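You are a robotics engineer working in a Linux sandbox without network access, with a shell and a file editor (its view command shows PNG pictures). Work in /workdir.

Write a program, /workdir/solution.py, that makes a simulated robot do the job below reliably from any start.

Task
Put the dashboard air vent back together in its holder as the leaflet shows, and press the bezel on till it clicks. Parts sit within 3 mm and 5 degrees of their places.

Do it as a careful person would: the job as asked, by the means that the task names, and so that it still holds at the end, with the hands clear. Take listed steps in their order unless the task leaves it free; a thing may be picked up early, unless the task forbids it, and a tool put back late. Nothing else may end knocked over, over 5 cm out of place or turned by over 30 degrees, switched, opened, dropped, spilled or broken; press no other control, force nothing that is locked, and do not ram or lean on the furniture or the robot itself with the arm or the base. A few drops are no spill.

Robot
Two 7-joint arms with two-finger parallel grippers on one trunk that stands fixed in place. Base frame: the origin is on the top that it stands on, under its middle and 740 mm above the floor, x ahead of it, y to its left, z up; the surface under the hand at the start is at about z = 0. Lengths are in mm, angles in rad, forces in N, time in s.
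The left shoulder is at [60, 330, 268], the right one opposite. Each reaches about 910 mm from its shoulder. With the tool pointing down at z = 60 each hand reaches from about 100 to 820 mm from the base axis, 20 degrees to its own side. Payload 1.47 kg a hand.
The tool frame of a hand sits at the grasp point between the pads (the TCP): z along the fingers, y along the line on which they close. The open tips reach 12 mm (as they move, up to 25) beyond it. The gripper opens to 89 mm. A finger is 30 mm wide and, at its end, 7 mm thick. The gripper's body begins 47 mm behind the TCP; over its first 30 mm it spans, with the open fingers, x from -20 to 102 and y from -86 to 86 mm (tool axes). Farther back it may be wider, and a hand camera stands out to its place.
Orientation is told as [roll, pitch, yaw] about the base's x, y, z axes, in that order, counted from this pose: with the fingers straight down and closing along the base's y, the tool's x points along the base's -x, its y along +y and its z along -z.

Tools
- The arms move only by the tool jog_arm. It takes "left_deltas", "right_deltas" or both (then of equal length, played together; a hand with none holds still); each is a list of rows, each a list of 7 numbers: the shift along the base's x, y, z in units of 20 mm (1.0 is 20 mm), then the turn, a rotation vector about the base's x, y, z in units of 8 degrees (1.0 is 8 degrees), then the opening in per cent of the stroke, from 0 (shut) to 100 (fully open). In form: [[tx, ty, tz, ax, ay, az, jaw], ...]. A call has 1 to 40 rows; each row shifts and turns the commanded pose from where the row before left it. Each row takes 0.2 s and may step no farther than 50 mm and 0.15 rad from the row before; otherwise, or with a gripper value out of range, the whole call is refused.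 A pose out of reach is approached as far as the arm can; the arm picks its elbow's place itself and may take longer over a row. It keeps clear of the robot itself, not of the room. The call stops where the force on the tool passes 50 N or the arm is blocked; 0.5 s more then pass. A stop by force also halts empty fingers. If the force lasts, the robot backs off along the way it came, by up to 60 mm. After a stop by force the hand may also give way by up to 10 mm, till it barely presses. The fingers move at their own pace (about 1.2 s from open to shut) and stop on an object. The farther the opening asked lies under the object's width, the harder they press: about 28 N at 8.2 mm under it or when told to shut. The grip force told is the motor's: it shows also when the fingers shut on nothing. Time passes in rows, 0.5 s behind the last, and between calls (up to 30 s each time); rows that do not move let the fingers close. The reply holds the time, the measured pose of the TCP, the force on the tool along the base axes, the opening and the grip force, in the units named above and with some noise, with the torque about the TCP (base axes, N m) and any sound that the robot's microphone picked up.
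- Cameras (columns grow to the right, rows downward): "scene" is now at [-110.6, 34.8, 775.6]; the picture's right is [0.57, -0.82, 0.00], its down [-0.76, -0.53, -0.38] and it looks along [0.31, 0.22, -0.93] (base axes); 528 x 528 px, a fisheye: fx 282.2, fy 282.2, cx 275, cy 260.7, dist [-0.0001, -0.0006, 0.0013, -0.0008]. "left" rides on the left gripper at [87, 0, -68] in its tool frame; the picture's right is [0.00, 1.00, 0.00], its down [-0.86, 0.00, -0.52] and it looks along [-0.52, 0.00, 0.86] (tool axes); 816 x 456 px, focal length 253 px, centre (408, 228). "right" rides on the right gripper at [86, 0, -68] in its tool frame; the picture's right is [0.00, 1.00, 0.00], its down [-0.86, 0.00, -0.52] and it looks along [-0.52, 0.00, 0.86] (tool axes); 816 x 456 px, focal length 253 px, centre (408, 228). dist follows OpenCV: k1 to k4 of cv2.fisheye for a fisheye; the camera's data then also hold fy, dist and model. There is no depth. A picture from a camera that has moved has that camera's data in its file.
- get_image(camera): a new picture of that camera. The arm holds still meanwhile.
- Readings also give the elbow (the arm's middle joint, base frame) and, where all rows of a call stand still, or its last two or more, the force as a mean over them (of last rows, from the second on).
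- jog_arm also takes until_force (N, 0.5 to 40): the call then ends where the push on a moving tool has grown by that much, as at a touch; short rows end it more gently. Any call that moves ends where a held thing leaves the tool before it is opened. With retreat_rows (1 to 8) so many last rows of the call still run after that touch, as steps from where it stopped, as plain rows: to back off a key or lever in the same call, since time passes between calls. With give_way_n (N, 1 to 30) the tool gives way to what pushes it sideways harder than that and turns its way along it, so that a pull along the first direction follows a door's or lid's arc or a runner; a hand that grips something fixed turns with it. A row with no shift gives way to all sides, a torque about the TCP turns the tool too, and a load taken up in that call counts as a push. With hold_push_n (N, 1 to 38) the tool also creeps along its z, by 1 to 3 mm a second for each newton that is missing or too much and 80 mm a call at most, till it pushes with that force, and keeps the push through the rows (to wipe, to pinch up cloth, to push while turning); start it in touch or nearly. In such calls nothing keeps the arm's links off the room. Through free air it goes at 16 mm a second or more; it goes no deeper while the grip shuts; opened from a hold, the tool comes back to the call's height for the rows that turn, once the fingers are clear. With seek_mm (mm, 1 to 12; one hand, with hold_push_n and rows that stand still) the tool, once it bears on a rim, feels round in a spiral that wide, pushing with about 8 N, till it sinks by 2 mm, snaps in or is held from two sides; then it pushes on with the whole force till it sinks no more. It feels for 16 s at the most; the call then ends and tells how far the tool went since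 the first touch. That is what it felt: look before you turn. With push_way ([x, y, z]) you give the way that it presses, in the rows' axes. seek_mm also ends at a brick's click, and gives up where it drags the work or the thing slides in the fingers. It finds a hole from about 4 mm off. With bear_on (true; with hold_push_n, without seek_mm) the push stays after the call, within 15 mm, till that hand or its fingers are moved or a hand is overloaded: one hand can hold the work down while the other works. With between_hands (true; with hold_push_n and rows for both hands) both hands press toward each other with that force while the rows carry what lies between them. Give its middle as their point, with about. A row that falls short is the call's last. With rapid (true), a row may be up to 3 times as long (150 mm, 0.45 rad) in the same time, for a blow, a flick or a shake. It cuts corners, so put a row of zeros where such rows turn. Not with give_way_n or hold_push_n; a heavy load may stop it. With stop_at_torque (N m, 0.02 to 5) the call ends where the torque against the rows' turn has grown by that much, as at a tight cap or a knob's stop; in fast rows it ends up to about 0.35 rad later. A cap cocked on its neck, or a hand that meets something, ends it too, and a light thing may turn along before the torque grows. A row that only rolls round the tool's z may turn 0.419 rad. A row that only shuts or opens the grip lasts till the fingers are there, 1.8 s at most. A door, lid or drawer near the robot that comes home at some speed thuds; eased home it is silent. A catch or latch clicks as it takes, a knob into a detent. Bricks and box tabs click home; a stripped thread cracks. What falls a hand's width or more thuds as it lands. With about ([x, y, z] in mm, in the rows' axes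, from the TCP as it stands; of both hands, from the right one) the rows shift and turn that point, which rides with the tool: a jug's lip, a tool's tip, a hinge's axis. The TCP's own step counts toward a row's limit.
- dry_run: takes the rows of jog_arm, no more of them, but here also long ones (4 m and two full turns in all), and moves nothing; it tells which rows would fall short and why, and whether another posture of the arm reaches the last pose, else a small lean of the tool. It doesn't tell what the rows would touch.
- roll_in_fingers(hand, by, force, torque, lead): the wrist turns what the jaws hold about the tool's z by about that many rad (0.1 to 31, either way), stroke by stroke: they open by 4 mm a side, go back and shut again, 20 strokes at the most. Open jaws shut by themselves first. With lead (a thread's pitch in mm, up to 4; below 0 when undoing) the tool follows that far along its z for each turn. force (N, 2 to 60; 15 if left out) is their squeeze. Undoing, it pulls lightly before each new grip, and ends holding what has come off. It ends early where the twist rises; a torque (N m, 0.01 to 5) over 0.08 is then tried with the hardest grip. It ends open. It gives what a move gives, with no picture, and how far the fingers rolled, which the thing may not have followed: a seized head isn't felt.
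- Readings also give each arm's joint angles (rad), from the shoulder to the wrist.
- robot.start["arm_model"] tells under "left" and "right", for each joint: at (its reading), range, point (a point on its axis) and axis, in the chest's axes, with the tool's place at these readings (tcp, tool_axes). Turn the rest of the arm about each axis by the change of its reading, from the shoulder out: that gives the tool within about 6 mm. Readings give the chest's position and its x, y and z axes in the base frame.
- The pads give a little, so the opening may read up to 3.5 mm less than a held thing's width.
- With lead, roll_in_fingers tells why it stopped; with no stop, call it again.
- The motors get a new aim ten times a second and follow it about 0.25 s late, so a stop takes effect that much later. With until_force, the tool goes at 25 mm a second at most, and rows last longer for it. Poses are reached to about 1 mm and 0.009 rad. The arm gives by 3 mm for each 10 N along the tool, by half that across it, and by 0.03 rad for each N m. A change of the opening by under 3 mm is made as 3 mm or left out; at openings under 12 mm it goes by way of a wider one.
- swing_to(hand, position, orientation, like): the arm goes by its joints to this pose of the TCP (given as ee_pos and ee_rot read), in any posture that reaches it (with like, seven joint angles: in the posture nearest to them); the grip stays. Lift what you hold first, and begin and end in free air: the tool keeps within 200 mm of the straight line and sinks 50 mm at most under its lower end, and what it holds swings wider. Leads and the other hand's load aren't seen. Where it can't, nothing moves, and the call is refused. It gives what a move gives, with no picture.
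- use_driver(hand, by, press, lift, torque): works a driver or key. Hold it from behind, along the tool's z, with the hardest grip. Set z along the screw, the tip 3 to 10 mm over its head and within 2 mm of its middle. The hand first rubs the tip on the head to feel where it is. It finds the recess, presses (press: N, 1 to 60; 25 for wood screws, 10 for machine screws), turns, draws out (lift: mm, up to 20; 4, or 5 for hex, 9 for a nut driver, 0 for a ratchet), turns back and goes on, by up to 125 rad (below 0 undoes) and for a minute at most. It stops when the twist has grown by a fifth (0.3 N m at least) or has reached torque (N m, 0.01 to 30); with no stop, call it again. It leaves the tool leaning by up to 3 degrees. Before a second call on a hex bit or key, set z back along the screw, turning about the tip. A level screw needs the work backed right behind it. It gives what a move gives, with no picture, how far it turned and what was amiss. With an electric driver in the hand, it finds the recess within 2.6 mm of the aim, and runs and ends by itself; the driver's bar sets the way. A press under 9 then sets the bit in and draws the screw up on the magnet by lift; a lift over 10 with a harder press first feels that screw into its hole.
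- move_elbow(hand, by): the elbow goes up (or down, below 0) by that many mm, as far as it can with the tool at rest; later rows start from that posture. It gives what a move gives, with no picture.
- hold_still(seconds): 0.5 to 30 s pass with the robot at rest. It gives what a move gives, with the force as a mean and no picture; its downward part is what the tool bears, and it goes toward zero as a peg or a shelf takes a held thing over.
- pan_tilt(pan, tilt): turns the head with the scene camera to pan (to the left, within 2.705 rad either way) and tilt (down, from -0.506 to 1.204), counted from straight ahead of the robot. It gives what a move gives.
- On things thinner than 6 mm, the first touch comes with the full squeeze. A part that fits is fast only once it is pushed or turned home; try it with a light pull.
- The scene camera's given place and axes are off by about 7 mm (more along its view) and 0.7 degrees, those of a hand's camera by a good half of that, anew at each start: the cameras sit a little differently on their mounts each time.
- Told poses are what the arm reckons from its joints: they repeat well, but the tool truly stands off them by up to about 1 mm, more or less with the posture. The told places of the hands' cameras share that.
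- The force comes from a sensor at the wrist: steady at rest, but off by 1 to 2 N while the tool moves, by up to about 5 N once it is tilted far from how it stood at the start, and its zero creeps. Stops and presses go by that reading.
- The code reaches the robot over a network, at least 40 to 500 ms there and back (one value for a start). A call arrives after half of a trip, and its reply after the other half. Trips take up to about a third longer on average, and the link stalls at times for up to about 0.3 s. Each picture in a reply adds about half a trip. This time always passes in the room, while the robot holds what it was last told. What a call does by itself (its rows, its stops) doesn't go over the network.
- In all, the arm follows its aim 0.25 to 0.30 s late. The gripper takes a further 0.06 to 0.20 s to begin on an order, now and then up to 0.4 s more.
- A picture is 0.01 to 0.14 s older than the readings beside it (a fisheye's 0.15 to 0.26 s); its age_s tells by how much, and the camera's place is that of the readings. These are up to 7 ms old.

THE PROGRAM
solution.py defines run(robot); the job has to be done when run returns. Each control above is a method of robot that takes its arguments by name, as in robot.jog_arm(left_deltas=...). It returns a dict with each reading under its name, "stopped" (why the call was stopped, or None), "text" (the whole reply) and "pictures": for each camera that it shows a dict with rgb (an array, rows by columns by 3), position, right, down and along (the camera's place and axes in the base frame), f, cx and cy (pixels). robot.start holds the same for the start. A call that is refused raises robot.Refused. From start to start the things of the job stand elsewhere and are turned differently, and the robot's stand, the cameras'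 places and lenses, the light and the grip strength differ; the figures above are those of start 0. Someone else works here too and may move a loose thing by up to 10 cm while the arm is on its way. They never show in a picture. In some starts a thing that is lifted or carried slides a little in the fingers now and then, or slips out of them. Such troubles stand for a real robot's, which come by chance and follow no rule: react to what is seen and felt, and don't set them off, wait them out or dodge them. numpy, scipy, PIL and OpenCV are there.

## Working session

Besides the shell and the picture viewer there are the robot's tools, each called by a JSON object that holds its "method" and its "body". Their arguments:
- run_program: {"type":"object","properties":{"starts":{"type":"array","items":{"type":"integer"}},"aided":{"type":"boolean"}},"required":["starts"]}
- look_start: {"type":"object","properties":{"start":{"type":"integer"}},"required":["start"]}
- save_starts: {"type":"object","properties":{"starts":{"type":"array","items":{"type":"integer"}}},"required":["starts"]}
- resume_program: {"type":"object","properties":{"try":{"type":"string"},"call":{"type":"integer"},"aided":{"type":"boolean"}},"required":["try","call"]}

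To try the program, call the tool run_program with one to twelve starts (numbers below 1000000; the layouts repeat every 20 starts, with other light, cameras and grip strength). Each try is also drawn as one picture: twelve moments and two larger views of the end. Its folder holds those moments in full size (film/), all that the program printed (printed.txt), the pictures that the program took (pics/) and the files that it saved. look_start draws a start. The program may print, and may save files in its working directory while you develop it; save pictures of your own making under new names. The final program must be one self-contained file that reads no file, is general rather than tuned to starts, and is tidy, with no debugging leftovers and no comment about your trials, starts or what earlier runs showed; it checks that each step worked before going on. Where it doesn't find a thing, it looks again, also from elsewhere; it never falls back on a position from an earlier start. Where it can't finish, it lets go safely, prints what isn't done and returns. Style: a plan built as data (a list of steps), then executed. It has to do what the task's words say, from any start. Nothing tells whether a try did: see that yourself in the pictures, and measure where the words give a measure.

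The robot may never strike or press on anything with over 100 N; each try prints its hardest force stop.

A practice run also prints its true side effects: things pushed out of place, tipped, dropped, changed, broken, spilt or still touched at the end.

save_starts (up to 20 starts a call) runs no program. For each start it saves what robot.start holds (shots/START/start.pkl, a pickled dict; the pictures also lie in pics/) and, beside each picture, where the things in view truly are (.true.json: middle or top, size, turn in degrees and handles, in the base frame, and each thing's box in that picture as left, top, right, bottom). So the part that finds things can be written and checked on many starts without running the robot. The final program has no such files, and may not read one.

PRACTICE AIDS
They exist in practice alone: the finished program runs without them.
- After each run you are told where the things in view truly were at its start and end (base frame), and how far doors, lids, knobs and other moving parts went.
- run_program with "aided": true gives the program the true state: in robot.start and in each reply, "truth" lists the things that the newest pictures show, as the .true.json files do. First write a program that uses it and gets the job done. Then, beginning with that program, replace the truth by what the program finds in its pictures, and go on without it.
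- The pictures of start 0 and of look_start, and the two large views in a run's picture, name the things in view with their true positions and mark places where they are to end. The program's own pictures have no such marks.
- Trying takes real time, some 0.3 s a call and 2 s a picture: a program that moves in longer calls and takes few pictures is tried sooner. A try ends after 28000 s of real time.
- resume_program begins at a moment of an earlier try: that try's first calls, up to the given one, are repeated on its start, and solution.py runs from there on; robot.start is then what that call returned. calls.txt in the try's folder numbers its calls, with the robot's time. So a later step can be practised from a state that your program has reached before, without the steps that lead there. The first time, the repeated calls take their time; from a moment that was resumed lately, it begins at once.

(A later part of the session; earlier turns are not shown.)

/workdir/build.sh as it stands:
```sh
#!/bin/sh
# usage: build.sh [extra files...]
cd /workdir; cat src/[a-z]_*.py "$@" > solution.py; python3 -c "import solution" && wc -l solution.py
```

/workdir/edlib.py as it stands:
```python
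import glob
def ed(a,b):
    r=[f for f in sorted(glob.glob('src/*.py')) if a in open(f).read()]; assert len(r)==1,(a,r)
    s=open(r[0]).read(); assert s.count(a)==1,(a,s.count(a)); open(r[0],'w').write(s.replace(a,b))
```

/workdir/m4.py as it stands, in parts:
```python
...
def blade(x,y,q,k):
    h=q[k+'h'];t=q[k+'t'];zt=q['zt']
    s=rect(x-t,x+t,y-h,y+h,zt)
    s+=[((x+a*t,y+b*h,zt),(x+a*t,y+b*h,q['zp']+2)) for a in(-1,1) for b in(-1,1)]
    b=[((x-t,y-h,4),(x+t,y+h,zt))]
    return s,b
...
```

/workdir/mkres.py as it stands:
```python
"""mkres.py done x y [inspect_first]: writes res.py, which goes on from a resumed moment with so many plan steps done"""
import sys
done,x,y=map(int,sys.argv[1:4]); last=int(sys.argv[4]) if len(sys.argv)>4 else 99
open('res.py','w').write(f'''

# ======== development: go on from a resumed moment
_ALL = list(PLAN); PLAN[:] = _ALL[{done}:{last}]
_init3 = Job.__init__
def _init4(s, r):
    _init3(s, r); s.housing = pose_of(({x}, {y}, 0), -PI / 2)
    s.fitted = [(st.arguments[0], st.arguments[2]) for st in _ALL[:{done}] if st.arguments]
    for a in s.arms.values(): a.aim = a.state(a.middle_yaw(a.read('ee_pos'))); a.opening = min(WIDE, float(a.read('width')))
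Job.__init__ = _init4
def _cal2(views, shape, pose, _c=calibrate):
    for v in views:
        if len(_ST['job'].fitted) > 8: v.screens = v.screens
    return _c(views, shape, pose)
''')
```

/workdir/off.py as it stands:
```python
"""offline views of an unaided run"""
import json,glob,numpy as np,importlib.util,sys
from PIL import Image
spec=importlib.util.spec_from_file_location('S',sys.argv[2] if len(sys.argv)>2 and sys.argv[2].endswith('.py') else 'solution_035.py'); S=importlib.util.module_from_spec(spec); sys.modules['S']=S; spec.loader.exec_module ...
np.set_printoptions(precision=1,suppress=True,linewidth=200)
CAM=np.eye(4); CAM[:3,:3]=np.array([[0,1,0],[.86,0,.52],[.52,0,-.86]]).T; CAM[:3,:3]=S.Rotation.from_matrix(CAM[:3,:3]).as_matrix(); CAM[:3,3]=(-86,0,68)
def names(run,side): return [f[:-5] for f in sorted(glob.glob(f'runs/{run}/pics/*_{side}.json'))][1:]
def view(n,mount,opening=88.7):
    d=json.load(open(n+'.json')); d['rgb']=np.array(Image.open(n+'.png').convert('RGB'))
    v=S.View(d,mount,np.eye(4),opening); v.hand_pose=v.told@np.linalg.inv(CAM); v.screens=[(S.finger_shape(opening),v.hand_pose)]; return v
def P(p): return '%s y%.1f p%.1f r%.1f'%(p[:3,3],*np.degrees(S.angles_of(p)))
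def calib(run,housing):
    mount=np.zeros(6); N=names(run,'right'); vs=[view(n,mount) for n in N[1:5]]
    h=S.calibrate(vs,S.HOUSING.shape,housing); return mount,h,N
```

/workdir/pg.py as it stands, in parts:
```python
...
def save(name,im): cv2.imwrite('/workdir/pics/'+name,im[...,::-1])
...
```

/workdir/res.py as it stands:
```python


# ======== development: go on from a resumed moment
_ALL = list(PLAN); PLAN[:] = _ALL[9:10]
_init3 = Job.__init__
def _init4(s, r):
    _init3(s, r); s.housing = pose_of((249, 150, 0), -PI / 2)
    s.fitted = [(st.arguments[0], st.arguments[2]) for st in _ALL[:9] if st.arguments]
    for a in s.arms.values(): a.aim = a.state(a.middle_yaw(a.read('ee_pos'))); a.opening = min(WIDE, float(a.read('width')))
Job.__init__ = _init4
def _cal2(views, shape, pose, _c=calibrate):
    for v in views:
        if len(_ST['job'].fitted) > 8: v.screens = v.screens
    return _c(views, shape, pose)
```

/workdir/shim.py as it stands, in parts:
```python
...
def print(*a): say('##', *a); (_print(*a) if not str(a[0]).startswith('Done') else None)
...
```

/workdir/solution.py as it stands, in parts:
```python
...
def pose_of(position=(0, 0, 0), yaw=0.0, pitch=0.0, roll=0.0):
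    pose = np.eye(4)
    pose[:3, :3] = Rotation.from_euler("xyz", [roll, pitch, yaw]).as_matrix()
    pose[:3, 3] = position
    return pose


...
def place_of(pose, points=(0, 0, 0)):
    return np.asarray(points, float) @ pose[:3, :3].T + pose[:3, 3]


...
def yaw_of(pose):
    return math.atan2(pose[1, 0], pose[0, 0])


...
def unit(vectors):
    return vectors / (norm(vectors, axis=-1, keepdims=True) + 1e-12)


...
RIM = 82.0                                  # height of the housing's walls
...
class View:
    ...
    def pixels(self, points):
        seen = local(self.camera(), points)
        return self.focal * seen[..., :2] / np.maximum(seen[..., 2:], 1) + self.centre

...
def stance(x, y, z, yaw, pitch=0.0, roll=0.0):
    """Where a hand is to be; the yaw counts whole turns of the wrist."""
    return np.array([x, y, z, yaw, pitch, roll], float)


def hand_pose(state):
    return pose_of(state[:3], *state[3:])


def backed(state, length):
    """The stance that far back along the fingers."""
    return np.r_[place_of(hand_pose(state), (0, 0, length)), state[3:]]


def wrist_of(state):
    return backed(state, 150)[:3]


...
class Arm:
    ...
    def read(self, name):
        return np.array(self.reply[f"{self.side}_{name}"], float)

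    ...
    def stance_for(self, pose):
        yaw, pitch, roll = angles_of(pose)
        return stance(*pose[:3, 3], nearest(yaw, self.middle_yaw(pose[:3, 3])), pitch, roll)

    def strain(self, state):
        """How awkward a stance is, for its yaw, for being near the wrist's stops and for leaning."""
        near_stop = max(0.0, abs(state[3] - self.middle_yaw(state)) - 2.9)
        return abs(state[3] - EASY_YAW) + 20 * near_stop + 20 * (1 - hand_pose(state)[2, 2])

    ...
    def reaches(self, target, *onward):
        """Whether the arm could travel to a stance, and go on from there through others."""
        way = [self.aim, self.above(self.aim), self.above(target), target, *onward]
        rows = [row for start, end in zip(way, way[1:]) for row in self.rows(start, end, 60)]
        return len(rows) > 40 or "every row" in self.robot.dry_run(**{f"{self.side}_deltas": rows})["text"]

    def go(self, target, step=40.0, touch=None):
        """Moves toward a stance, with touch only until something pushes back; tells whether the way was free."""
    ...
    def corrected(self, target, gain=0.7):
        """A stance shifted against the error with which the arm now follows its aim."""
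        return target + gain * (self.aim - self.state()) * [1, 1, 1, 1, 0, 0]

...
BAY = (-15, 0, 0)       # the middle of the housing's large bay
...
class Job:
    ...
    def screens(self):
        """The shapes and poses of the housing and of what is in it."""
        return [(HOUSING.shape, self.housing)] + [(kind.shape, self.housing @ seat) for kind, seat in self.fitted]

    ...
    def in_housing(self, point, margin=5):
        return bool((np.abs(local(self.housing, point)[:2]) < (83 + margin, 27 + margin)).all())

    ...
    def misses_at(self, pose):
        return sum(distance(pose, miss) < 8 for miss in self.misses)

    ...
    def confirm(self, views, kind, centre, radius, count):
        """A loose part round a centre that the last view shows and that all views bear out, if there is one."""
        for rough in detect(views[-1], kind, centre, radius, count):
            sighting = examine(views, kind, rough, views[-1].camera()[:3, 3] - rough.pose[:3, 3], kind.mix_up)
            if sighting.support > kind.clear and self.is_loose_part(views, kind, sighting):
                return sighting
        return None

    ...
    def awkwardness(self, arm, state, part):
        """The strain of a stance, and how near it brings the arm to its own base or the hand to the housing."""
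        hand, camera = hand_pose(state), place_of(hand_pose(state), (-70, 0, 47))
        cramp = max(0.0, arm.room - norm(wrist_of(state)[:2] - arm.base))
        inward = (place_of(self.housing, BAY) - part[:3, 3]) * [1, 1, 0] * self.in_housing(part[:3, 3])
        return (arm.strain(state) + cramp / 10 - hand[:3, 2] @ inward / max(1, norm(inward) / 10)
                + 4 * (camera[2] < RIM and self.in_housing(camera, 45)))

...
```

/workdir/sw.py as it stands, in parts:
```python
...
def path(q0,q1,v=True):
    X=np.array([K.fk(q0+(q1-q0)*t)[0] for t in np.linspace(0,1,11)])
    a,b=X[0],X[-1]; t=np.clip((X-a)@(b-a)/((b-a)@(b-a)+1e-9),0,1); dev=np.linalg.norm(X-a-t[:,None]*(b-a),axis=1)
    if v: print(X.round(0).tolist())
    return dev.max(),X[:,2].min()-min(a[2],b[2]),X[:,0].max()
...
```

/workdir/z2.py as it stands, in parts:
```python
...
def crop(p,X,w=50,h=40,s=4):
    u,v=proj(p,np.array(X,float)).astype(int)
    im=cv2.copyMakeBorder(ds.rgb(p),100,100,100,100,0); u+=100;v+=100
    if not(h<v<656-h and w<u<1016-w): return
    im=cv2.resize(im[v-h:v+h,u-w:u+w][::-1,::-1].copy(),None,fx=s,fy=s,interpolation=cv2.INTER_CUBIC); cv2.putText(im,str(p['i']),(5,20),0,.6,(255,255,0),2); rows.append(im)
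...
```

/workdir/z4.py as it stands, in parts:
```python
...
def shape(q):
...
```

View /workdir/pics/b1.png

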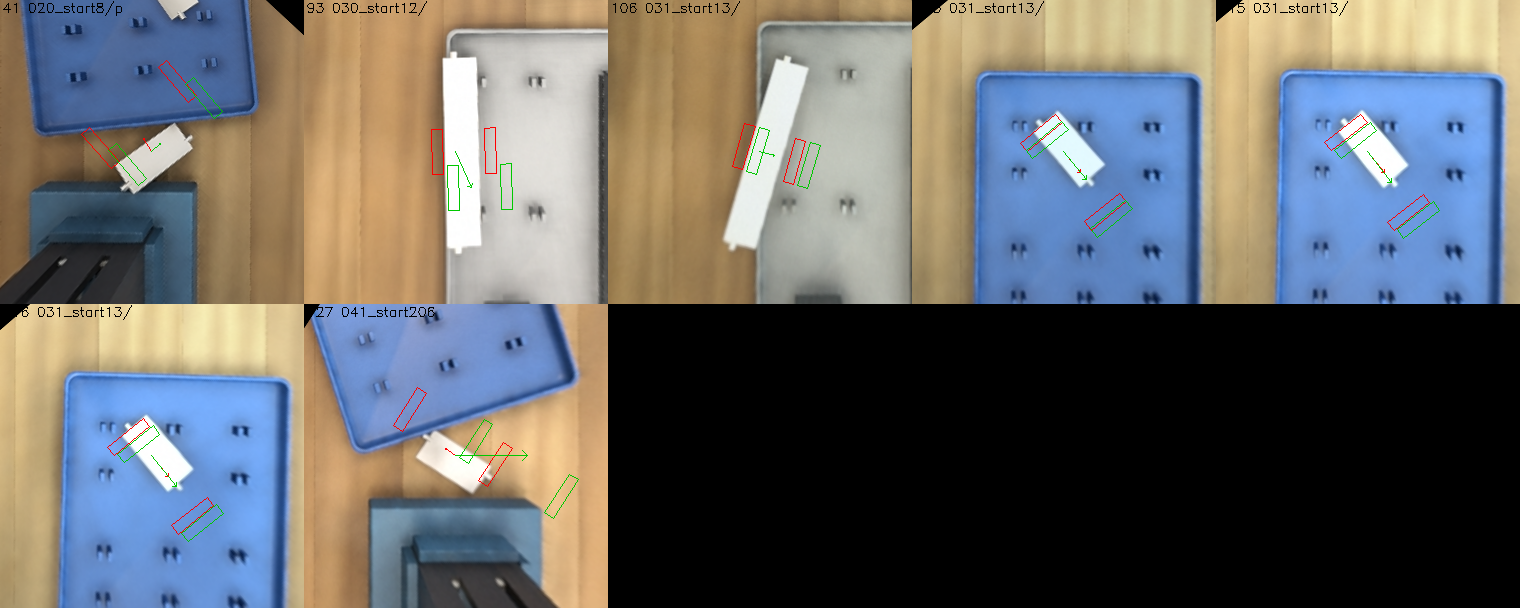

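```bash
cd /workdir; python3 - <<'E'
from edlib import ed
ed("np.mgrid[-40:41:2, -40:41:2,","np.mgrid[-70:71:2, -70:71:2,")
ed('''    def awkwardness(self, arm, state, part):
        """The strain of a stance, and how near it brings the arm to its own base or the hand to the housing."""
        hand, camera = hand_pose(state), place_of(hand_pose(state), (-70, 0, 47))
        cramp = max(0.0, arm.room - norm(wrist_of(state)[:2] - arm.base))
        inward = (place_of(self.housing, BAY) - part[:3, 3]) * [1, 1, 0] * self.in_housing(part[:3, 3])
        return (arm.strain(state) + cramp / 10 - hand[:3, 2] @ inward / max(1, norm(inward) / 10)
                + 4 * (camera[2] < RIM and self.in_housing(camera, 45)))
''','''    def awkwardness(self, arm, state, part):
        """The strain of a stance, and how near it brings the arm to its own base or the hand to the housing."""
        hand = hand_pose(state)
        cramp = max(0.0, arm.room - norm(wrist_of(state)[:2] - arm.base))
        inward = (place_of(self.housing, BAY) - part[:3, 3]) * [1, 1, 0] * self.in_housing(part[:3, 3])
        crowded = any(point[2] < RIM and self.in_housing(point, 10) for point in place_of(hand, PALM))
        return arm.strain(state) + cramp / 10 - hand[:3, 2] @ inward / max(1, norm(inward) / 10) + 5 * crowded
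''')
ed('''BASES = {"left"''','''PALM = [(x, y, 42) for x in range(-100, 21, 20) for y in range(-60, 61, 20)]    # the underside of the gripper's body
BASES = {"left"''')
ed('''        """The easiest stance, if any is in reach, in which the shut fingertips bear on a flat blade."""
        middle = place_of(part, (0, 0, -4))
        ways = [backed(arm.stance_for(pose_of(middle, yaw_of(part) + flip, roll=lean)), 22)
                for flip in (0, PI) for lean in (0, -0.25, 0.25)]
        ways.sort(key=lambda way: self.awkwardness(arm, way, part))
        return next((way for way in ways if arm.reaches(backed(way, 24), way)), None)
''','''        """The easiest stance, if any is in reach, with the shut fingertips on a flat blade, best of all along it."""
        def cost(way):
            return self.awkwardness(arm, way, part) + 3 * abs(math.sin(way[3] - yaw_of(part)))

        middle = place_of(part, (0, 0, -4)) + (0, 0, 22)
        ways = [arm.stance_for(pose_of(middle, yaw_of(part) + eighths * PI / 4)) for eighths in range(8)]
        return next((way for way in sorted(ways, key=cost) if arm.reaches(backed(way, 24), way)), None)
''')
ed('''        arm.go(arm.corrected(touch), 4, touch=3)
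        arm.go(arm.aim + stance(*(slide + 4 * unit(slide) - (0, 0, 0.5)), 0), 4)
''','''        arm.go(arm.corrected(touch), 4, touch=3)
        if arm.aim[2] < touch[2] + 8:
            arm.go(arm.aim + stance(*(slide + 4 * unit(slide) - (0, 0, 0.5)), 0), 4)
''')
E
./build.sh; awk 'length>120' solution.py; timeout 550 python3 b1.py; grep -h -A1 "SLIDES" runs/0[23]*/out.txt | grep feel | sed -E 's/.*err \[ *[-0-9.]+ +[-0-9.]+ +([-0-9.]+) *\].*/\1/' | sort -n | awk '{a[NR]=$1} END{print NR; for(i=1;i<=NR;i+=int(NR/20)) printf "%s ",a[i]; print a[NR]}'
```

```text
1166 solution.py
128 cases 10 differ
142
2.9 3.5 4.2 4.7 5.3 5.8 6.2 6.5 6.6 6.7 6.9 6.9 7. 7.2 7.3 7.4 7.5 7.7 7.9 8.1 8.7 8.8
```

View /workdir/pics/b1.png

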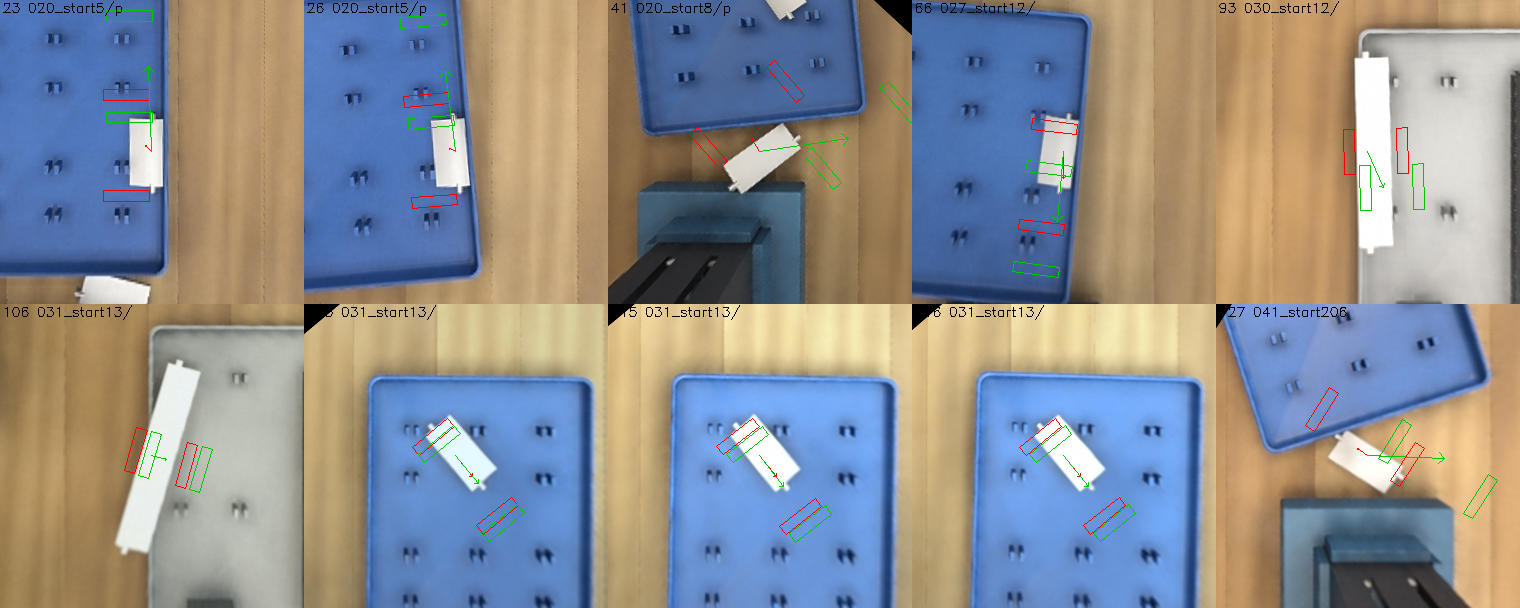

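```bash
cd /workdir; python3 - <<'E'
from edlib import ed
ed("if arm.aim[2] < touch[2] + 8:","if arm.aim[2] < touch[2] + 13:")
ed('''            lengths = (0, 0) if touch is None else (8 * self.misses_at(part), math.inf)
''','''            on_tray = part[2, 3] > 4
            lengths = (0, 0) if touch is None else (8 * self.misses_at(part), 36 if on_tray else 70)
''')
ed('''        """Draws a flat blade over the floor under the shut fingertips; it lags a little behind them."""''',
   '''        """Draws a flat blade over the floor, if the shut fingertips get down to it; it lags a little behind them."""''')
E
./build.sh; awk 'length>120' solution.py; python3 mkres.py 9 249 150 10; ./build.sh shim.py res.py
```

```text
1167 solution.py
1250 solution.py
```

{"method": "resume_program", "body": {"try": "041_start206", "call": 430, "aided": true}}

```text
start 206: the program ran to its end; ended at 1367 s after 285 calls; force stops 0; side effects: none; picture: runs/042_start206/film.png
truly, at the start (base frame, mm): silver slat middle [190.0, 422.0, 15.0], turned -78.0 degrees; silver slat middle [234.0, 431.0, 15.0], turned -78.0 degrees; silver slat middle [279.0, 441.0, 15.0], turned -78.0 degrees; silver slat middle [208.0, 340.0, 15.0], turned -78.0 degrees; silver slat middle [252.0, 349.0, 15.0], turned -78.0 degrees; silver slat middle [296.0, 358.0, 15.0], turned -78.0 degrees; white vane middle [187.0, -76.0, 15.0], turned -90.0 degrees; white vane middle [227.0, -76.0, 15.0], turned -90.0 degrees; red thumb wheel middle [209.0, -194.0, 22.0], turned -90.0 degrees; black bezel middle [301.0, -110.0, 11.0], turned -90.0 degrees; air vent leaflet middle [544.0, 159.0, 133.0], turned -98.0 degrees; vent housing middle [250.0, 150.0, 51.0], turned -90.0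 degrees; grey parts tray middle [255.0, -110.0, 7.0], turned -90.0 degrees; vent holder middle [250.0, 150.0, 19.0], turned -90.0 degrees; garage door section middle [826.0, 39.0, 427.0], turned to -0.0 degrees (shut 0.0, open 95.0)
truly, at the end (base frame, mm): silver slat middle [249.0, 112.0, 70.0], turned -180.0 degrees; silver slat middle [249.0, 196.0, 70.0], turned -180.0 degrees; silver slat middle [250.0, 154.0, 70.0], turned -180.0 degrees; silver slat middle [247.0, 145.0, 82.0], turned 52.0 degrees; silver slat middle [249.0, 217.0, 70.0], turned -180.0 degrees; silver slat middle [249.0, 133.0, 70.0], turned -180.0 degrees; white vane middle [260.0, 165.0, 46.0], turned -90.0 degrees; white vane middle [238.0, 164.0, 46.0], turned -90.0 degrees; red thumb wheel middle [209.0, -194.0, 22.0], turned -90.0 degrees; black bezel middle [301.0, -110.0, 11.0], turned -90.0 degrees; grey parts tray middle [255.0, -110.0, 7.0], turned -90.0 degrees; blue parts tray middle [232.0, 397.0, 6.0], turned -72.0 degrees; teal towel middle [503.0, -395.0, 20.0], its own corners [[523.0, -391.0, 1.0], [573.0, -454.0, 1.0], [517.0, -434.0, 51.0], [436.0, -300.0, 1.0]], 29% lying open
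truly, parts that move: garage door section turns from 0 (shut) to 95 (open) degrees: -0 at the start, -0 to -0 on the way, -0 at the end
Trying again, as the left hand sees no slat that it can take
Trying again, as the right hand sees no slat that it can take
Trying again, as the left hand sees no slat that it can take
Trying again, as the right hand sees no slat that it can take
Trying again, as the left hand sees no slat that it can take
Trying again, as the right hand sees no slat that it can take
Trying again, as the left hand sees no slat that it can take
Trying again, as the right hand sees no slat that it can take
Trying again, as the left hand sees no slat that it can take
Trying again, as the right hand sees no slat that it can take
Trying again, as the left hand sees no slat that it can take
Trying again, as the right hand sees no slat that it can take
Stopped, as the slat would not go in. Not done: lay in slat 6
```

```bash
cd /workdir; sed -n 424,436p runs/042_start206/calls.txt | tr '\n' ';'; echo; cut -c1-250 runs/042_start206/out.txt | head -14; grep -n "examine" runs/042_start206/out.txt | cut -c1-150 | head -12; python3 - <<'E'
from PIL import Image
import glob,os
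N=sorted(glob.glob('/workdir/runs/042_start206/pics/*_left.png'),key=lambda n:int(os.path.basename(n).split('_')[0]))
print([os.path.basename(n) for n in N[:10]])
ims=[Image.open(f).convert('RGB').crop((158,30,658,400)).resize((750,555),Image.LANCZOS) for f in N[4:6]]
M=Image.new('RGB',(1500,555))
for k,i in enumerate(ims): M.paste(i,((k%2)*750,(k//2)*555))
M.save('/workdir/pics/m42.png')
E
```

```text
424 818.5 s jog_arm;425 820.4 s jog_arm;426 820.7 s dry_run;427 822.1 s jog_arm;428 824.1 s jog_arm;429 827.0 s jog_arm;430 829.1 s jog_arm;431 829.4 s dry_run;432 831.2 s jog_arm;433 831.5 s get_image;434 831.9 s dry_run;435 833.4 s jog_arm;436 833.7 s get_image;
 841.4   calibrate 4 [ 1.4 -1.3 -0.8  0.2 -0.   0.2] [248.9 150.1   0. ] y-89.8 p0.0 r0.0
 853.5   detect 4 slat [120.1 318.4  19. ] y70.1 p0.0 r0.0 s0.39; [ 74.3 392.8  19. ] y-179.9 p0.0 r0.0 s0.33 | true [249.0, 217.0, 70.0] y-180.0 t0
 857.4   detect 5 slat [277.4 488.2  19. ] y107.9 p0.0 r0.0 s0.83; [287.7 467.8  19. ] y109.0 p0.0 r0.0 s0.49 | true [249.0, 217.0, 70.0] y-180.0 t0
 861.5   detect 6 slat [170.8 366.4  19. ] y107.4 p0.0 r0.0 s0.52; [190.  308.3  19. ] y110.2 p0.0 r0.0 s0.48 | true [249.0, 217.0, 70.0] y-180.0 t0
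 865.1   detect 7 slat [317.1 -14.    6. ] y0.4 p0.0 r90.0 s0.53; [294.8  -6.6   6. ] y-178.9 p0.0 r90.0 s0.44 | true [249.0, 112.0, 70.0] y-180.0 t0
 865.1     dry left hand would fall short: row 3, 4, 5 (row 3: joint 1 at its end (1 is at the shoulder); short by 14.0 mm and 0.0 rad; another posture of the arm reaches the last pose)
 865.1 ## Trying again, as the left hand sees no slat that it can take
 887.1   calibrate 4 [ 2.6 -1.5 -0.2 -0.1 -0.2 -0.1] [249.8 150.1   0. ] y-89.9 p0.0 r0.0
 897.8   fit see_housing [12, 13] housing moved [ 0.1 -0.1  0. ] [249.7 150.    0. ] y-90.0 p0.0 r0.0 s0.75 | true [249.0, 150.0, 51.0] y-90.0 t0
 897.8   examine [12, 13] slat [250.2 175.6  79.6] y-1.4 p3.7 r48.2 s0.38 | true [249.0, 196.0, 70.0] y-180.0 t0
 897.8   detect 13 slat  
 897.8   detect 13 slat [255.7  67.2  74. ] y0.0 p0.0 r0.0 s0.61 | true [249.0, 112.0, 70.0] y-180.0 t0
 897.8   examine [12, 13] slat [251.2  60.9  72.3] y7.7 p-8.8 r-35.8 s0.76 | true [249.0, 112.0, 70.0] y-180.0 t0
 908.7   detect 14 slat [ 318.  -217.6    6. ] y0.5 p0.0 r90.0 s0.66; [194.2   2.3  19. ] y-0.0 p0.0 r0.0 s0.62; [339.7 -37.2  19. ] y90.2 p0.0 r0.0 s0.57; [172.1 -21.4  19. ] y90.0 p0.0 r0.0 s0.50 | true [249.0, 112.0, 70.0] y-180.0 t0
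10: 897.8   examine [12, 13] slat [250.2 175.6  79.6] y-1.4 p3.7 r48.2 s0.38 | true [249.0, 196.0, 70.0] y-180.0 t0
13: 897.8   examine [12, 13] slat [251.2  60.9  72.3] y7.7 p-8.8 r-35.8 s0.76 | true [249.0, 112.0, 70.0] y-180.0 t0
21: 944.4   examine [19, 20] slat [249.5 176.2  74. ] y-1.5 p0.0 r0.0 s0.30 | true [249.0, 196.0, 70.0] y-180.0 t0
31: 982.6   examine [25, 26] slat [250.3 175.6  79.6] y-0.7 p2.2 r54.9 s0.37 | true [249.0, 196.0, 70.0] y-180.0 t0
42:1030.1   examine [34, 35] slat [249.4 174.3  83. ] y3.3 p-5.9 r14.8 s0.34 | true [250.0, 154.0, 70.0] y-180.0 t0
52:1066.7   examine [40, 41] slat [250.9 174.9  78.9] y1.4 p-2.2 r58.2 s0.38 | true [250.0, 154.0, 70.0] y-180.0 t0
62:1109.9   examine [47, 48] slat [249.6 175.4  79.1] y1.4 p-2.7 r53.0 s0.39 | true [249.0, 196.0, 70.0] y-180.0 t0
72:1143.5   examine [53, 54] slat [250.1 178.1  83.5] y4.1 p-5.6 r50.1 s0.34 | true [249.0, 196.0, 70.0] y-180.0 t0
75:1143.5   examine [53, 54] slat [251.4  67.4  74. ] y-0.3 p0.0 r0.0 s0.70 | true [249.0, 112.0, 70.0] y-180.0 t0
83:1186.1   examine [60, 61] slat [249.6 174.8  74. ] y2.0 p0.0 r0.0 s0.29 | true [250.0, 154.0, 70.0] y-180.0 t0
93:1219.9   examine [66, 67] slat [250.6 174.3  78. ] y2.3 p-4.6 r44.6 s0.37 | true [250.0, 154.0, 70.0] y-180.0 t0
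96:1219.9   examine [66, 67] slat [268.9  64.8  76.3] y3.3 p-3.9 r-36.3 s0.66 | true [249.0, 112.0, 70.0] y-180.0 t0
['487_left.png', '490_left.png', '493_left.png', '496_left.png', '501_left.png', '504_left.png', '507_left.png', '511_left.png', '550_left.png', '552_left.png']
```

View /workdir/pics/m42.png

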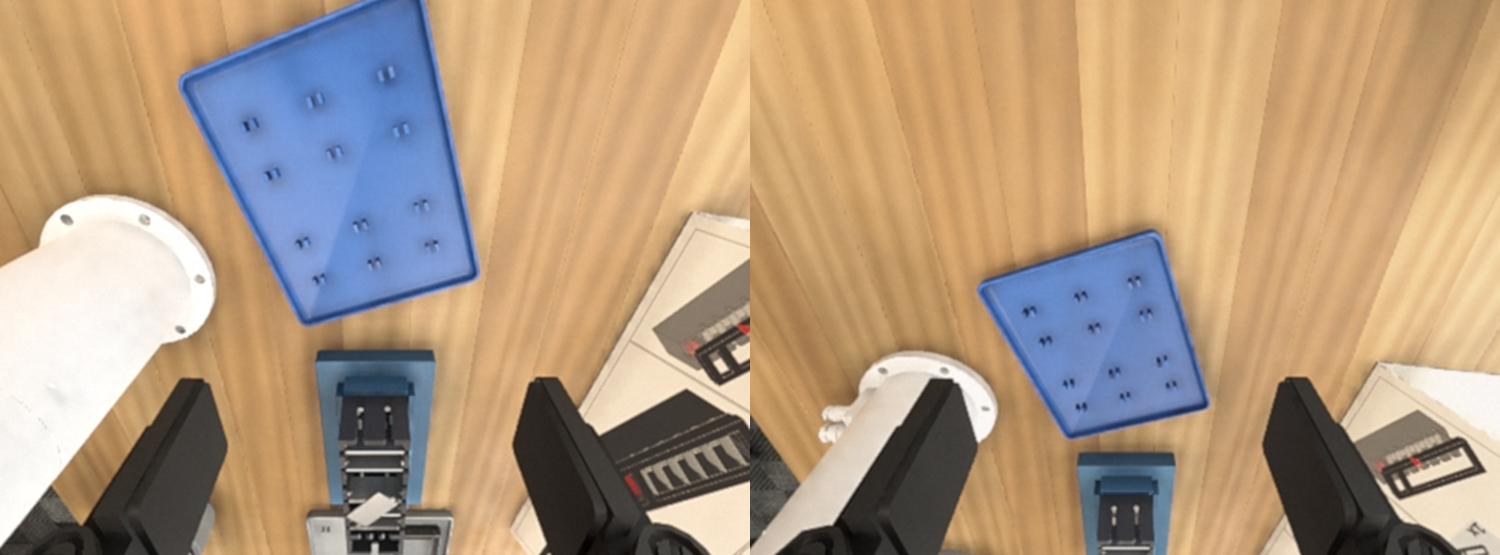

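```bash
cd /workdir; python3 - <<'E'
import glob,re,os
for d in sorted(glob.glob('runs/0[0-3]*')):
    p=d+'/printed.txt'; src=d+'/solution.py'
    if not os.path.exists(p) or not os.path.exists(src): continue
    n=open(p).read().count('slipped')
    if not n or '_INJ' in open(src).read(): continue
    o=d+'/out.txt'
    if os.path.exists(o):
        L=open(o).read().split('\n'); r=[]
        for i,l in enumerate(L):
            if 'slipped' in l:
                g=[k for k in L[:i] if 'grip' in k and '->' in k]
                try: r.append('%.1fs w%s'%(float(l.split()[0])-float(g[-1].split()[0]),g[-1].split('->')[1].split()[0]))
                except Exception: r.append('?')
        print(d,n,r)
    else:
        C=[l.split() for l in open(d+'/calls.txt')]; s=''.join({'jog_arm':'j','get_image':'I','dry_run':'d','swing_to':'s'}[c[3]] for c in C)
        r=[(m.start()+1,m.group(1),[round(float(C[k][1])-float(C[k-1][1]),1) for k in range(m.start(1),m.end(1))]) for m in re.finditer(r'Ijj+d+(j+)I',s)]
        print(d,n,[x for x in r if len(x[1])!=4 or x[2][0]<1.15 or x[2][3]>2.2])
E
```

```text
runs/014_start10 1 ['3.5s w3.2']
runs/014_start3 1 ['1.5s w3.2']
runs/016_start3 1 ['1.5s w3.2']
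runs/018_start10 3 ['2.7s w3.2', '3.5s w60.0', '3.7s w60.0']
runs/018_start16 1 ['1.6s w3.2']
runs/034_start24 1 ['2.1s w3.1']
runs/034_start29 3 ['1.4s w3.2', '1.5s w3.2', '1.8s w3.2']
runs/034_start37 1 ['1.7s w3.2']
runs/035_start105 1 [(103, 'jjj', [1.4, 1.6, 3.0])]
runs/036_start116 1 ['1.2s w3.1']
runs/036_start119 2 ['1.5s w3.2', '1.7s w3.2']
runs/037_start44 1 ['2.4s w3.2']
runs/037_start54 2 ['2.8s w3.2', '1.6s w3.2']
runs/039_start206 1 [(257, 'jjjj', [1.5, 1.5, 1.0, 2.8])]
runs/039_start213 1 [(234, 'jjj', [1.7, 1.6, 2.9]), (315, 'jjj', [1.5, 1.6, 3.3])]
runs/039_start219 3 [(61, 'jjjj', [1.7, 2.8, 2.6, 2.4]), (138, 'jjj', [1.6, 1.8, 2.7]), (188, 'jjj', [1.6, 1.8, 3.3]), (296, 'jjjj', [1.9, 1.1, 1.6, 2.3])]
```

```bash
cd /workdir; python3 - <<'E'
from edlib import ed
ed('''        for corners in shape.prisms:
            outline = view.pixels(place_of(pose, corners.reshape(-1, 3))).clip(-4000, 4000)
            cv2.fillConvexPoly(image, cv2.convexHull(outline.astype(np.int32)), neutral)
''','''        for corners in (place_of(pose, rings.reshape(-1, 3)) for rings in shape.prisms):
            if corners[:, 2].max() > height - 2:
                outline = view.pixels(corners).clip(-4000, 4000)
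                cv2.fillConvexPoly(image, cv2.convexHull(outline.astype(np.int32)), neutral)
''')
E
./build.sh; cat > b2.py <<'E'
import sys; sys.argv=['x','y','solution.py']
from off import *
import pickle,os
def load(d):
    L=pickle.load(open(d+'/log.pkl','rb')); N=[n[:-5] for n in sorted(glob.glob(d+'/pics/*.json'),key=lambda n:int(os.path.basename(n).split('_')[0])) if not n.endswith('true.json') and 'scene' not in n]
    return L,N[len(N)-len(L):]
seats=[(st.arguments[0],st.arguments[2]) for st in S.PLAN if st.arguments]
def trial(L,N,i,nfit,kind):
    job=S.Job.__new__(S.Job); job.housing=L[i+1]['housing']; job.fitted=seats[:nfit]; job.misses=[]
    vs=[view(N[k],L[k]['mount']) for k in (i,i+1)]
    for v in vs: v.screens+=job.screens()
    return job.confirm(vs,kind,S.place_of(job.housing,(0,0,S.RIM)),90,2) or job.confirm(vs,kind,S.place_of(job.housing,(0,0,S.RIM-23)),90,2)
for d in ('runs/042_start206','runs/041_start206'):
    L,N=load(d); I=[i for i,l in enumerate(L) if l['where']=='inspect'][::2]
    for i in I[:6]:
        r=trial(L,N,i,7,S.SLAT); print(d,i,L[i]['side'],r and (P(r.pose),round(r.support,2)),flush=True)
# false alarms: ask for one more part of the kind after each good insertion
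for d in ('runs/037_start46','runs/037_start56','runs/037_start57'):
    L,N=load(d); I=[i for i,l in enumerate(L) if l['where']=='inspect'][::2]
    if len(I)!=10: print(d,'skipped',len(I)); continue
    for n,i in enumerate(I[:9]):
        r=trial(L,N,i,n+1,seats[n][0]); print(d,n,seats[n][0].name,r and (P(r.pose),round(r.support,2)),flush=True)
E
timeout 570 python3 b2.py
```

```text
1168 solution.py
runs/042_start206 12 right ('[250.5 142.6  82.7] y51.9 p0.3 r88.9', 0.74)
runs/042_start206 19 left ('[249.6 142.5  82.4] y52.0 p0.1 r88.6', 0.64)
runs/042_start206 25 right ('[250.6 142.5  82.9] y51.9 p-0.0 r89.6', 0.73)
runs/042_start206 34 left ('[249.6 142.6  82.7] y52.0 p0.3 r88.3', 0.71)
runs/042_start206 40 right ('[251.3 143.3  84. ] y51.9 p0.0 r90.0', 0.66)
runs/042_start206 47 left ('[249.8 142.7  82.7] y52.1 p0.4 r88.5', 0.69)
runs/041_start206 5 left None
runs/041_start206 12 left None
runs/041_start206 25 left None
runs/041_start206 38 left None
runs/041_start206 50 right None
runs/041_start206 68 right None
runs/037_start46 0 vane None
runs/037_start46 1 vane None
runs/037_start46 2 slat None
runs/037_start46 3 slat None
runs/037_start46 4 slat None
runs/037_start46 5 slat None
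runs/037_start46 6 slat None
runs/037_start46 7 slat None
runs/037_start46 8 thumb wheel None
runs/037_start56 0 vane None
runs/037_start56 1 vane None
runs/037_start56 2 slat None
runs/037_start56 3 slat None
runs/037_start56 4 slat None
runs/037_start56 5 slat None
runs/037_start56 6 slat None
runs/037_start56 7 slat None
runs/037_start56 8 thumb wheel None
runs/037_start57 0 vane None
runs/037_start57 1 vane None
runs/037_start57 2 slat None
runs/037_start57 3 slat None
runs/037_start57 4 slat None
runs/037_start57 5 slat None
runs/037_start57 6 slat None
runs/037_start57 7 slat None
runs/037_start57 8 thumb wheel None
```

```bash
cd /workdir; python3 mkres.py 9 249 150 10; ./build.sh shim.py res.py
```

```text
1251 solution.py
```

{"method": "resume_program", "body": {"try": "039_start206", "call": 265, "aided": true}}

```text
start 206: the program ran to its end; ended at 1002 s after 264 calls; force stops 0; side effects: none; picture: runs/043_start206/film.png
truly, at the start (base frame, mm): silver slat middle [190.0, 422.0, 15.0], turned -78.0 degrees; silver slat middle [234.0, 431.0, 15.0], turned -78.0 degrees; silver slat middle [279.0, 441.0, 15.0], turned -78.0 degrees; silver slat middle [208.0, 340.0, 15.0], turned -78.0 degrees; silver slat middle [252.0, 349.0, 15.0], turned -78.0 degrees; silver slat middle [296.0, 358.0, 15.0], turned -78.0 degrees; white vane middle [187.0, -76.0, 15.0], turned -90.0 degrees; white vane middle [227.0, -76.0, 15.0], turned -90.0 degrees; red thumb wheel middle [209.0, -194.0, 22.0], turned -90.0 degrees; black bezel middle [301.0, -110.0, 11.0], turned -90.0 degrees; air vent leaflet middle [544.0, 159.0, 133.0], turned -98.0 degrees; vent housing middle [250.0, 150.0, 51.0], turned -90.0 degrees; grey parts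 tray middle [255.0, -110.0, 7.0], turned -90.0 degrees; vent holder middle [250.0, 150.0, 19.0], turned -90.0 degrees; garage door section middle [826.0, 39.0, 427.0], turned to -0.0 degrees (shut 0.0, open 95.0)
truly, at the end (base frame, mm): silver slat middle [249.0, 112.0, 70.0], turned -180.0 degrees; silver slat middle [249.0, 197.0, 70.0], turned -180.0 degrees; silver slat middle [250.0, 155.0, 70.0], turned -180.0 degrees; silver slat middle [249.0, 176.0, 70.0], turned 0.0 degrees; silver slat middle [250.0, 218.0, 70.0], turned -180.0 degrees; silver slat middle [249.0, 134.0, 70.0], turned -180.0 degrees; white vane middle [260.0, 165.0, 46.0], turned -90.0 degrees; white vane middle [238.0, 165.0, 46.0], turned -90.0 degrees; red thumb wheel middle [209.0, -194.0, 22.0], turned -90.0 degrees; black bezel middle [301.0, -110.0, 11.0], turned -90.0 degrees; vent housing middle [250.0, 150.0, 51.0], turned -90.0 degrees; vent holder middle [250.0, 150.0, 19.0], turned -90.0 degrees; blue parts tray middle [233.0, 396.0, 6.0], turned -64.0 degrees; air vent leaflet middle [544.0, 159.0, 133.0], turned -98.0 degrees; grey parts tray middle [255.0, -110.0, 7.0], turned -90.0 degrees
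truly, parts that move: garage door section turns from 0 (shut) to 95 (open) degrees: -0 at the start, -0 to -0 on the way, -0 at the end
Trying again, as the fingers did not close on the slat
Trying again, as the part slipped out of the fingers
Trying again, as the fingers did not get round the slat
Trying again, as the fingers did not get round the slat
Trying again, as the left hand sees no slat that it can take
```

{"method": "resume_program", "body": {"try": "042_start206", "call": 436, "aided": true}}

```text
start 206: the program ran to its end; ended at 1448 s after 301 calls; force stops 1, the hardest at 50 N; side effects: none; picture: runs/044_start206/film.png
truly, at the start (base frame, mm): silver slat middle [190.0, 422.0, 15.0], turned -78.0 degrees; silver slat middle [234.0, 431.0, 15.0], turned -78.0 degrees; silver slat middle [279.0, 441.0, 15.0], turned -78.0 degrees; silver slat middle [208.0, 340.0, 15.0], turned -78.0 degrees; silver slat middle [252.0, 349.0, 15.0], turned -78.0 degrees; silver slat middle [296.0, 358.0, 15.0], turned -78.0 degrees; white vane middle [187.0, -76.0, 15.0], turned -90.0 degrees; white vane middle [227.0, -76.0, 15.0], turned -90.0 degrees; red thumb wheel middle [209.0, -194.0, 22.0], turned -90.0 degrees; black bezel middle [301.0, -110.0, 11.0], turned -90.0 degrees; air vent leaflet middle [544.0, 159.0, 133.0], turned -98.0 degrees; vent housing middle [250.0, 150.0, 51.0], turned -90.0 degrees; grey parts tray middle [255.0, -110.0, 7.0], turned -90.0 degrees; vent holder middle [250.0, 150.0, 19.0], turned -90.0 degrees; garage door section middle [826.0, 39.0, 427.0], turned to -0.0 degrees (shut 0.0, open 95.0)
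truly, at the end (base frame, mm): silver slat middle [249.0, 113.0, 70.0], turned 180.0 degrees; silver slat middle [250.0, 197.0, 70.0], turned 180.0 degrees; silver slat middle [249.0, 155.0, 70.0], turned 180.0 degrees; silver slat middle [256.0, 123.0, 73.0], turned -21.0 degrees; silver slat middle [250.0, 218.0, 70.0], turned 180.0 degrees; silver slat middle [251.0, 135.0, 70.0], turned 180.0 degrees; white vane middle [261.0, 166.0, 46.0], turned -90.0 degrees; white vane middle [239.0, 166.0, 46.0], turned -90.0 degrees; red thumb wheel middle [209.0, -194.0, 22.0], turned -90.0 degrees; black bezel middle [301.0, -110.0, 11.0], turned -90.0 degrees; grey parts tray middle [255.0, -110.0, 7.0], turned -90.0 degrees; blue parts tray middle [232.0, 397.0, 6.0], turned -72.0 degrees; teal towel middle [503.0, -395.0, 20.0], its own corners [[523.0, -391.0, 1.0], [573.0, -454.0, 1.0], [517.0, -434.0, 51.0], [436.0, -300.0, 1.0]], 29% lying open
truly, parts that move: garage door section turns from 0 (shut) to 95 (open) degrees: -0 at the start, -0 to -0 on the way, -0 at the end
Trying again, as the left hand sees no slat that it can take
Trying again, as the fingers did not close on the slat
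Trying again, as the right hand sees no slat that it can take
Trying again, as the left hand sees no slat that it can take
Trying again, as the right hand sees no slat that it can take
Trying again, as the left hand sees no slat that it can take
Trying again, as the right hand sees no slat that it can take
Trying again, as the left hand sees no slat that it can take
Trying again, as the right hand sees no slat that it can take
Trying again, as the left hand sees no slat that it can take
Trying again, as the right hand sees no slat that it can take
Trying again, as the left hand sees no slat that it can take
Stopped, as the slat would not go in. Not done: lay in slat 6
```

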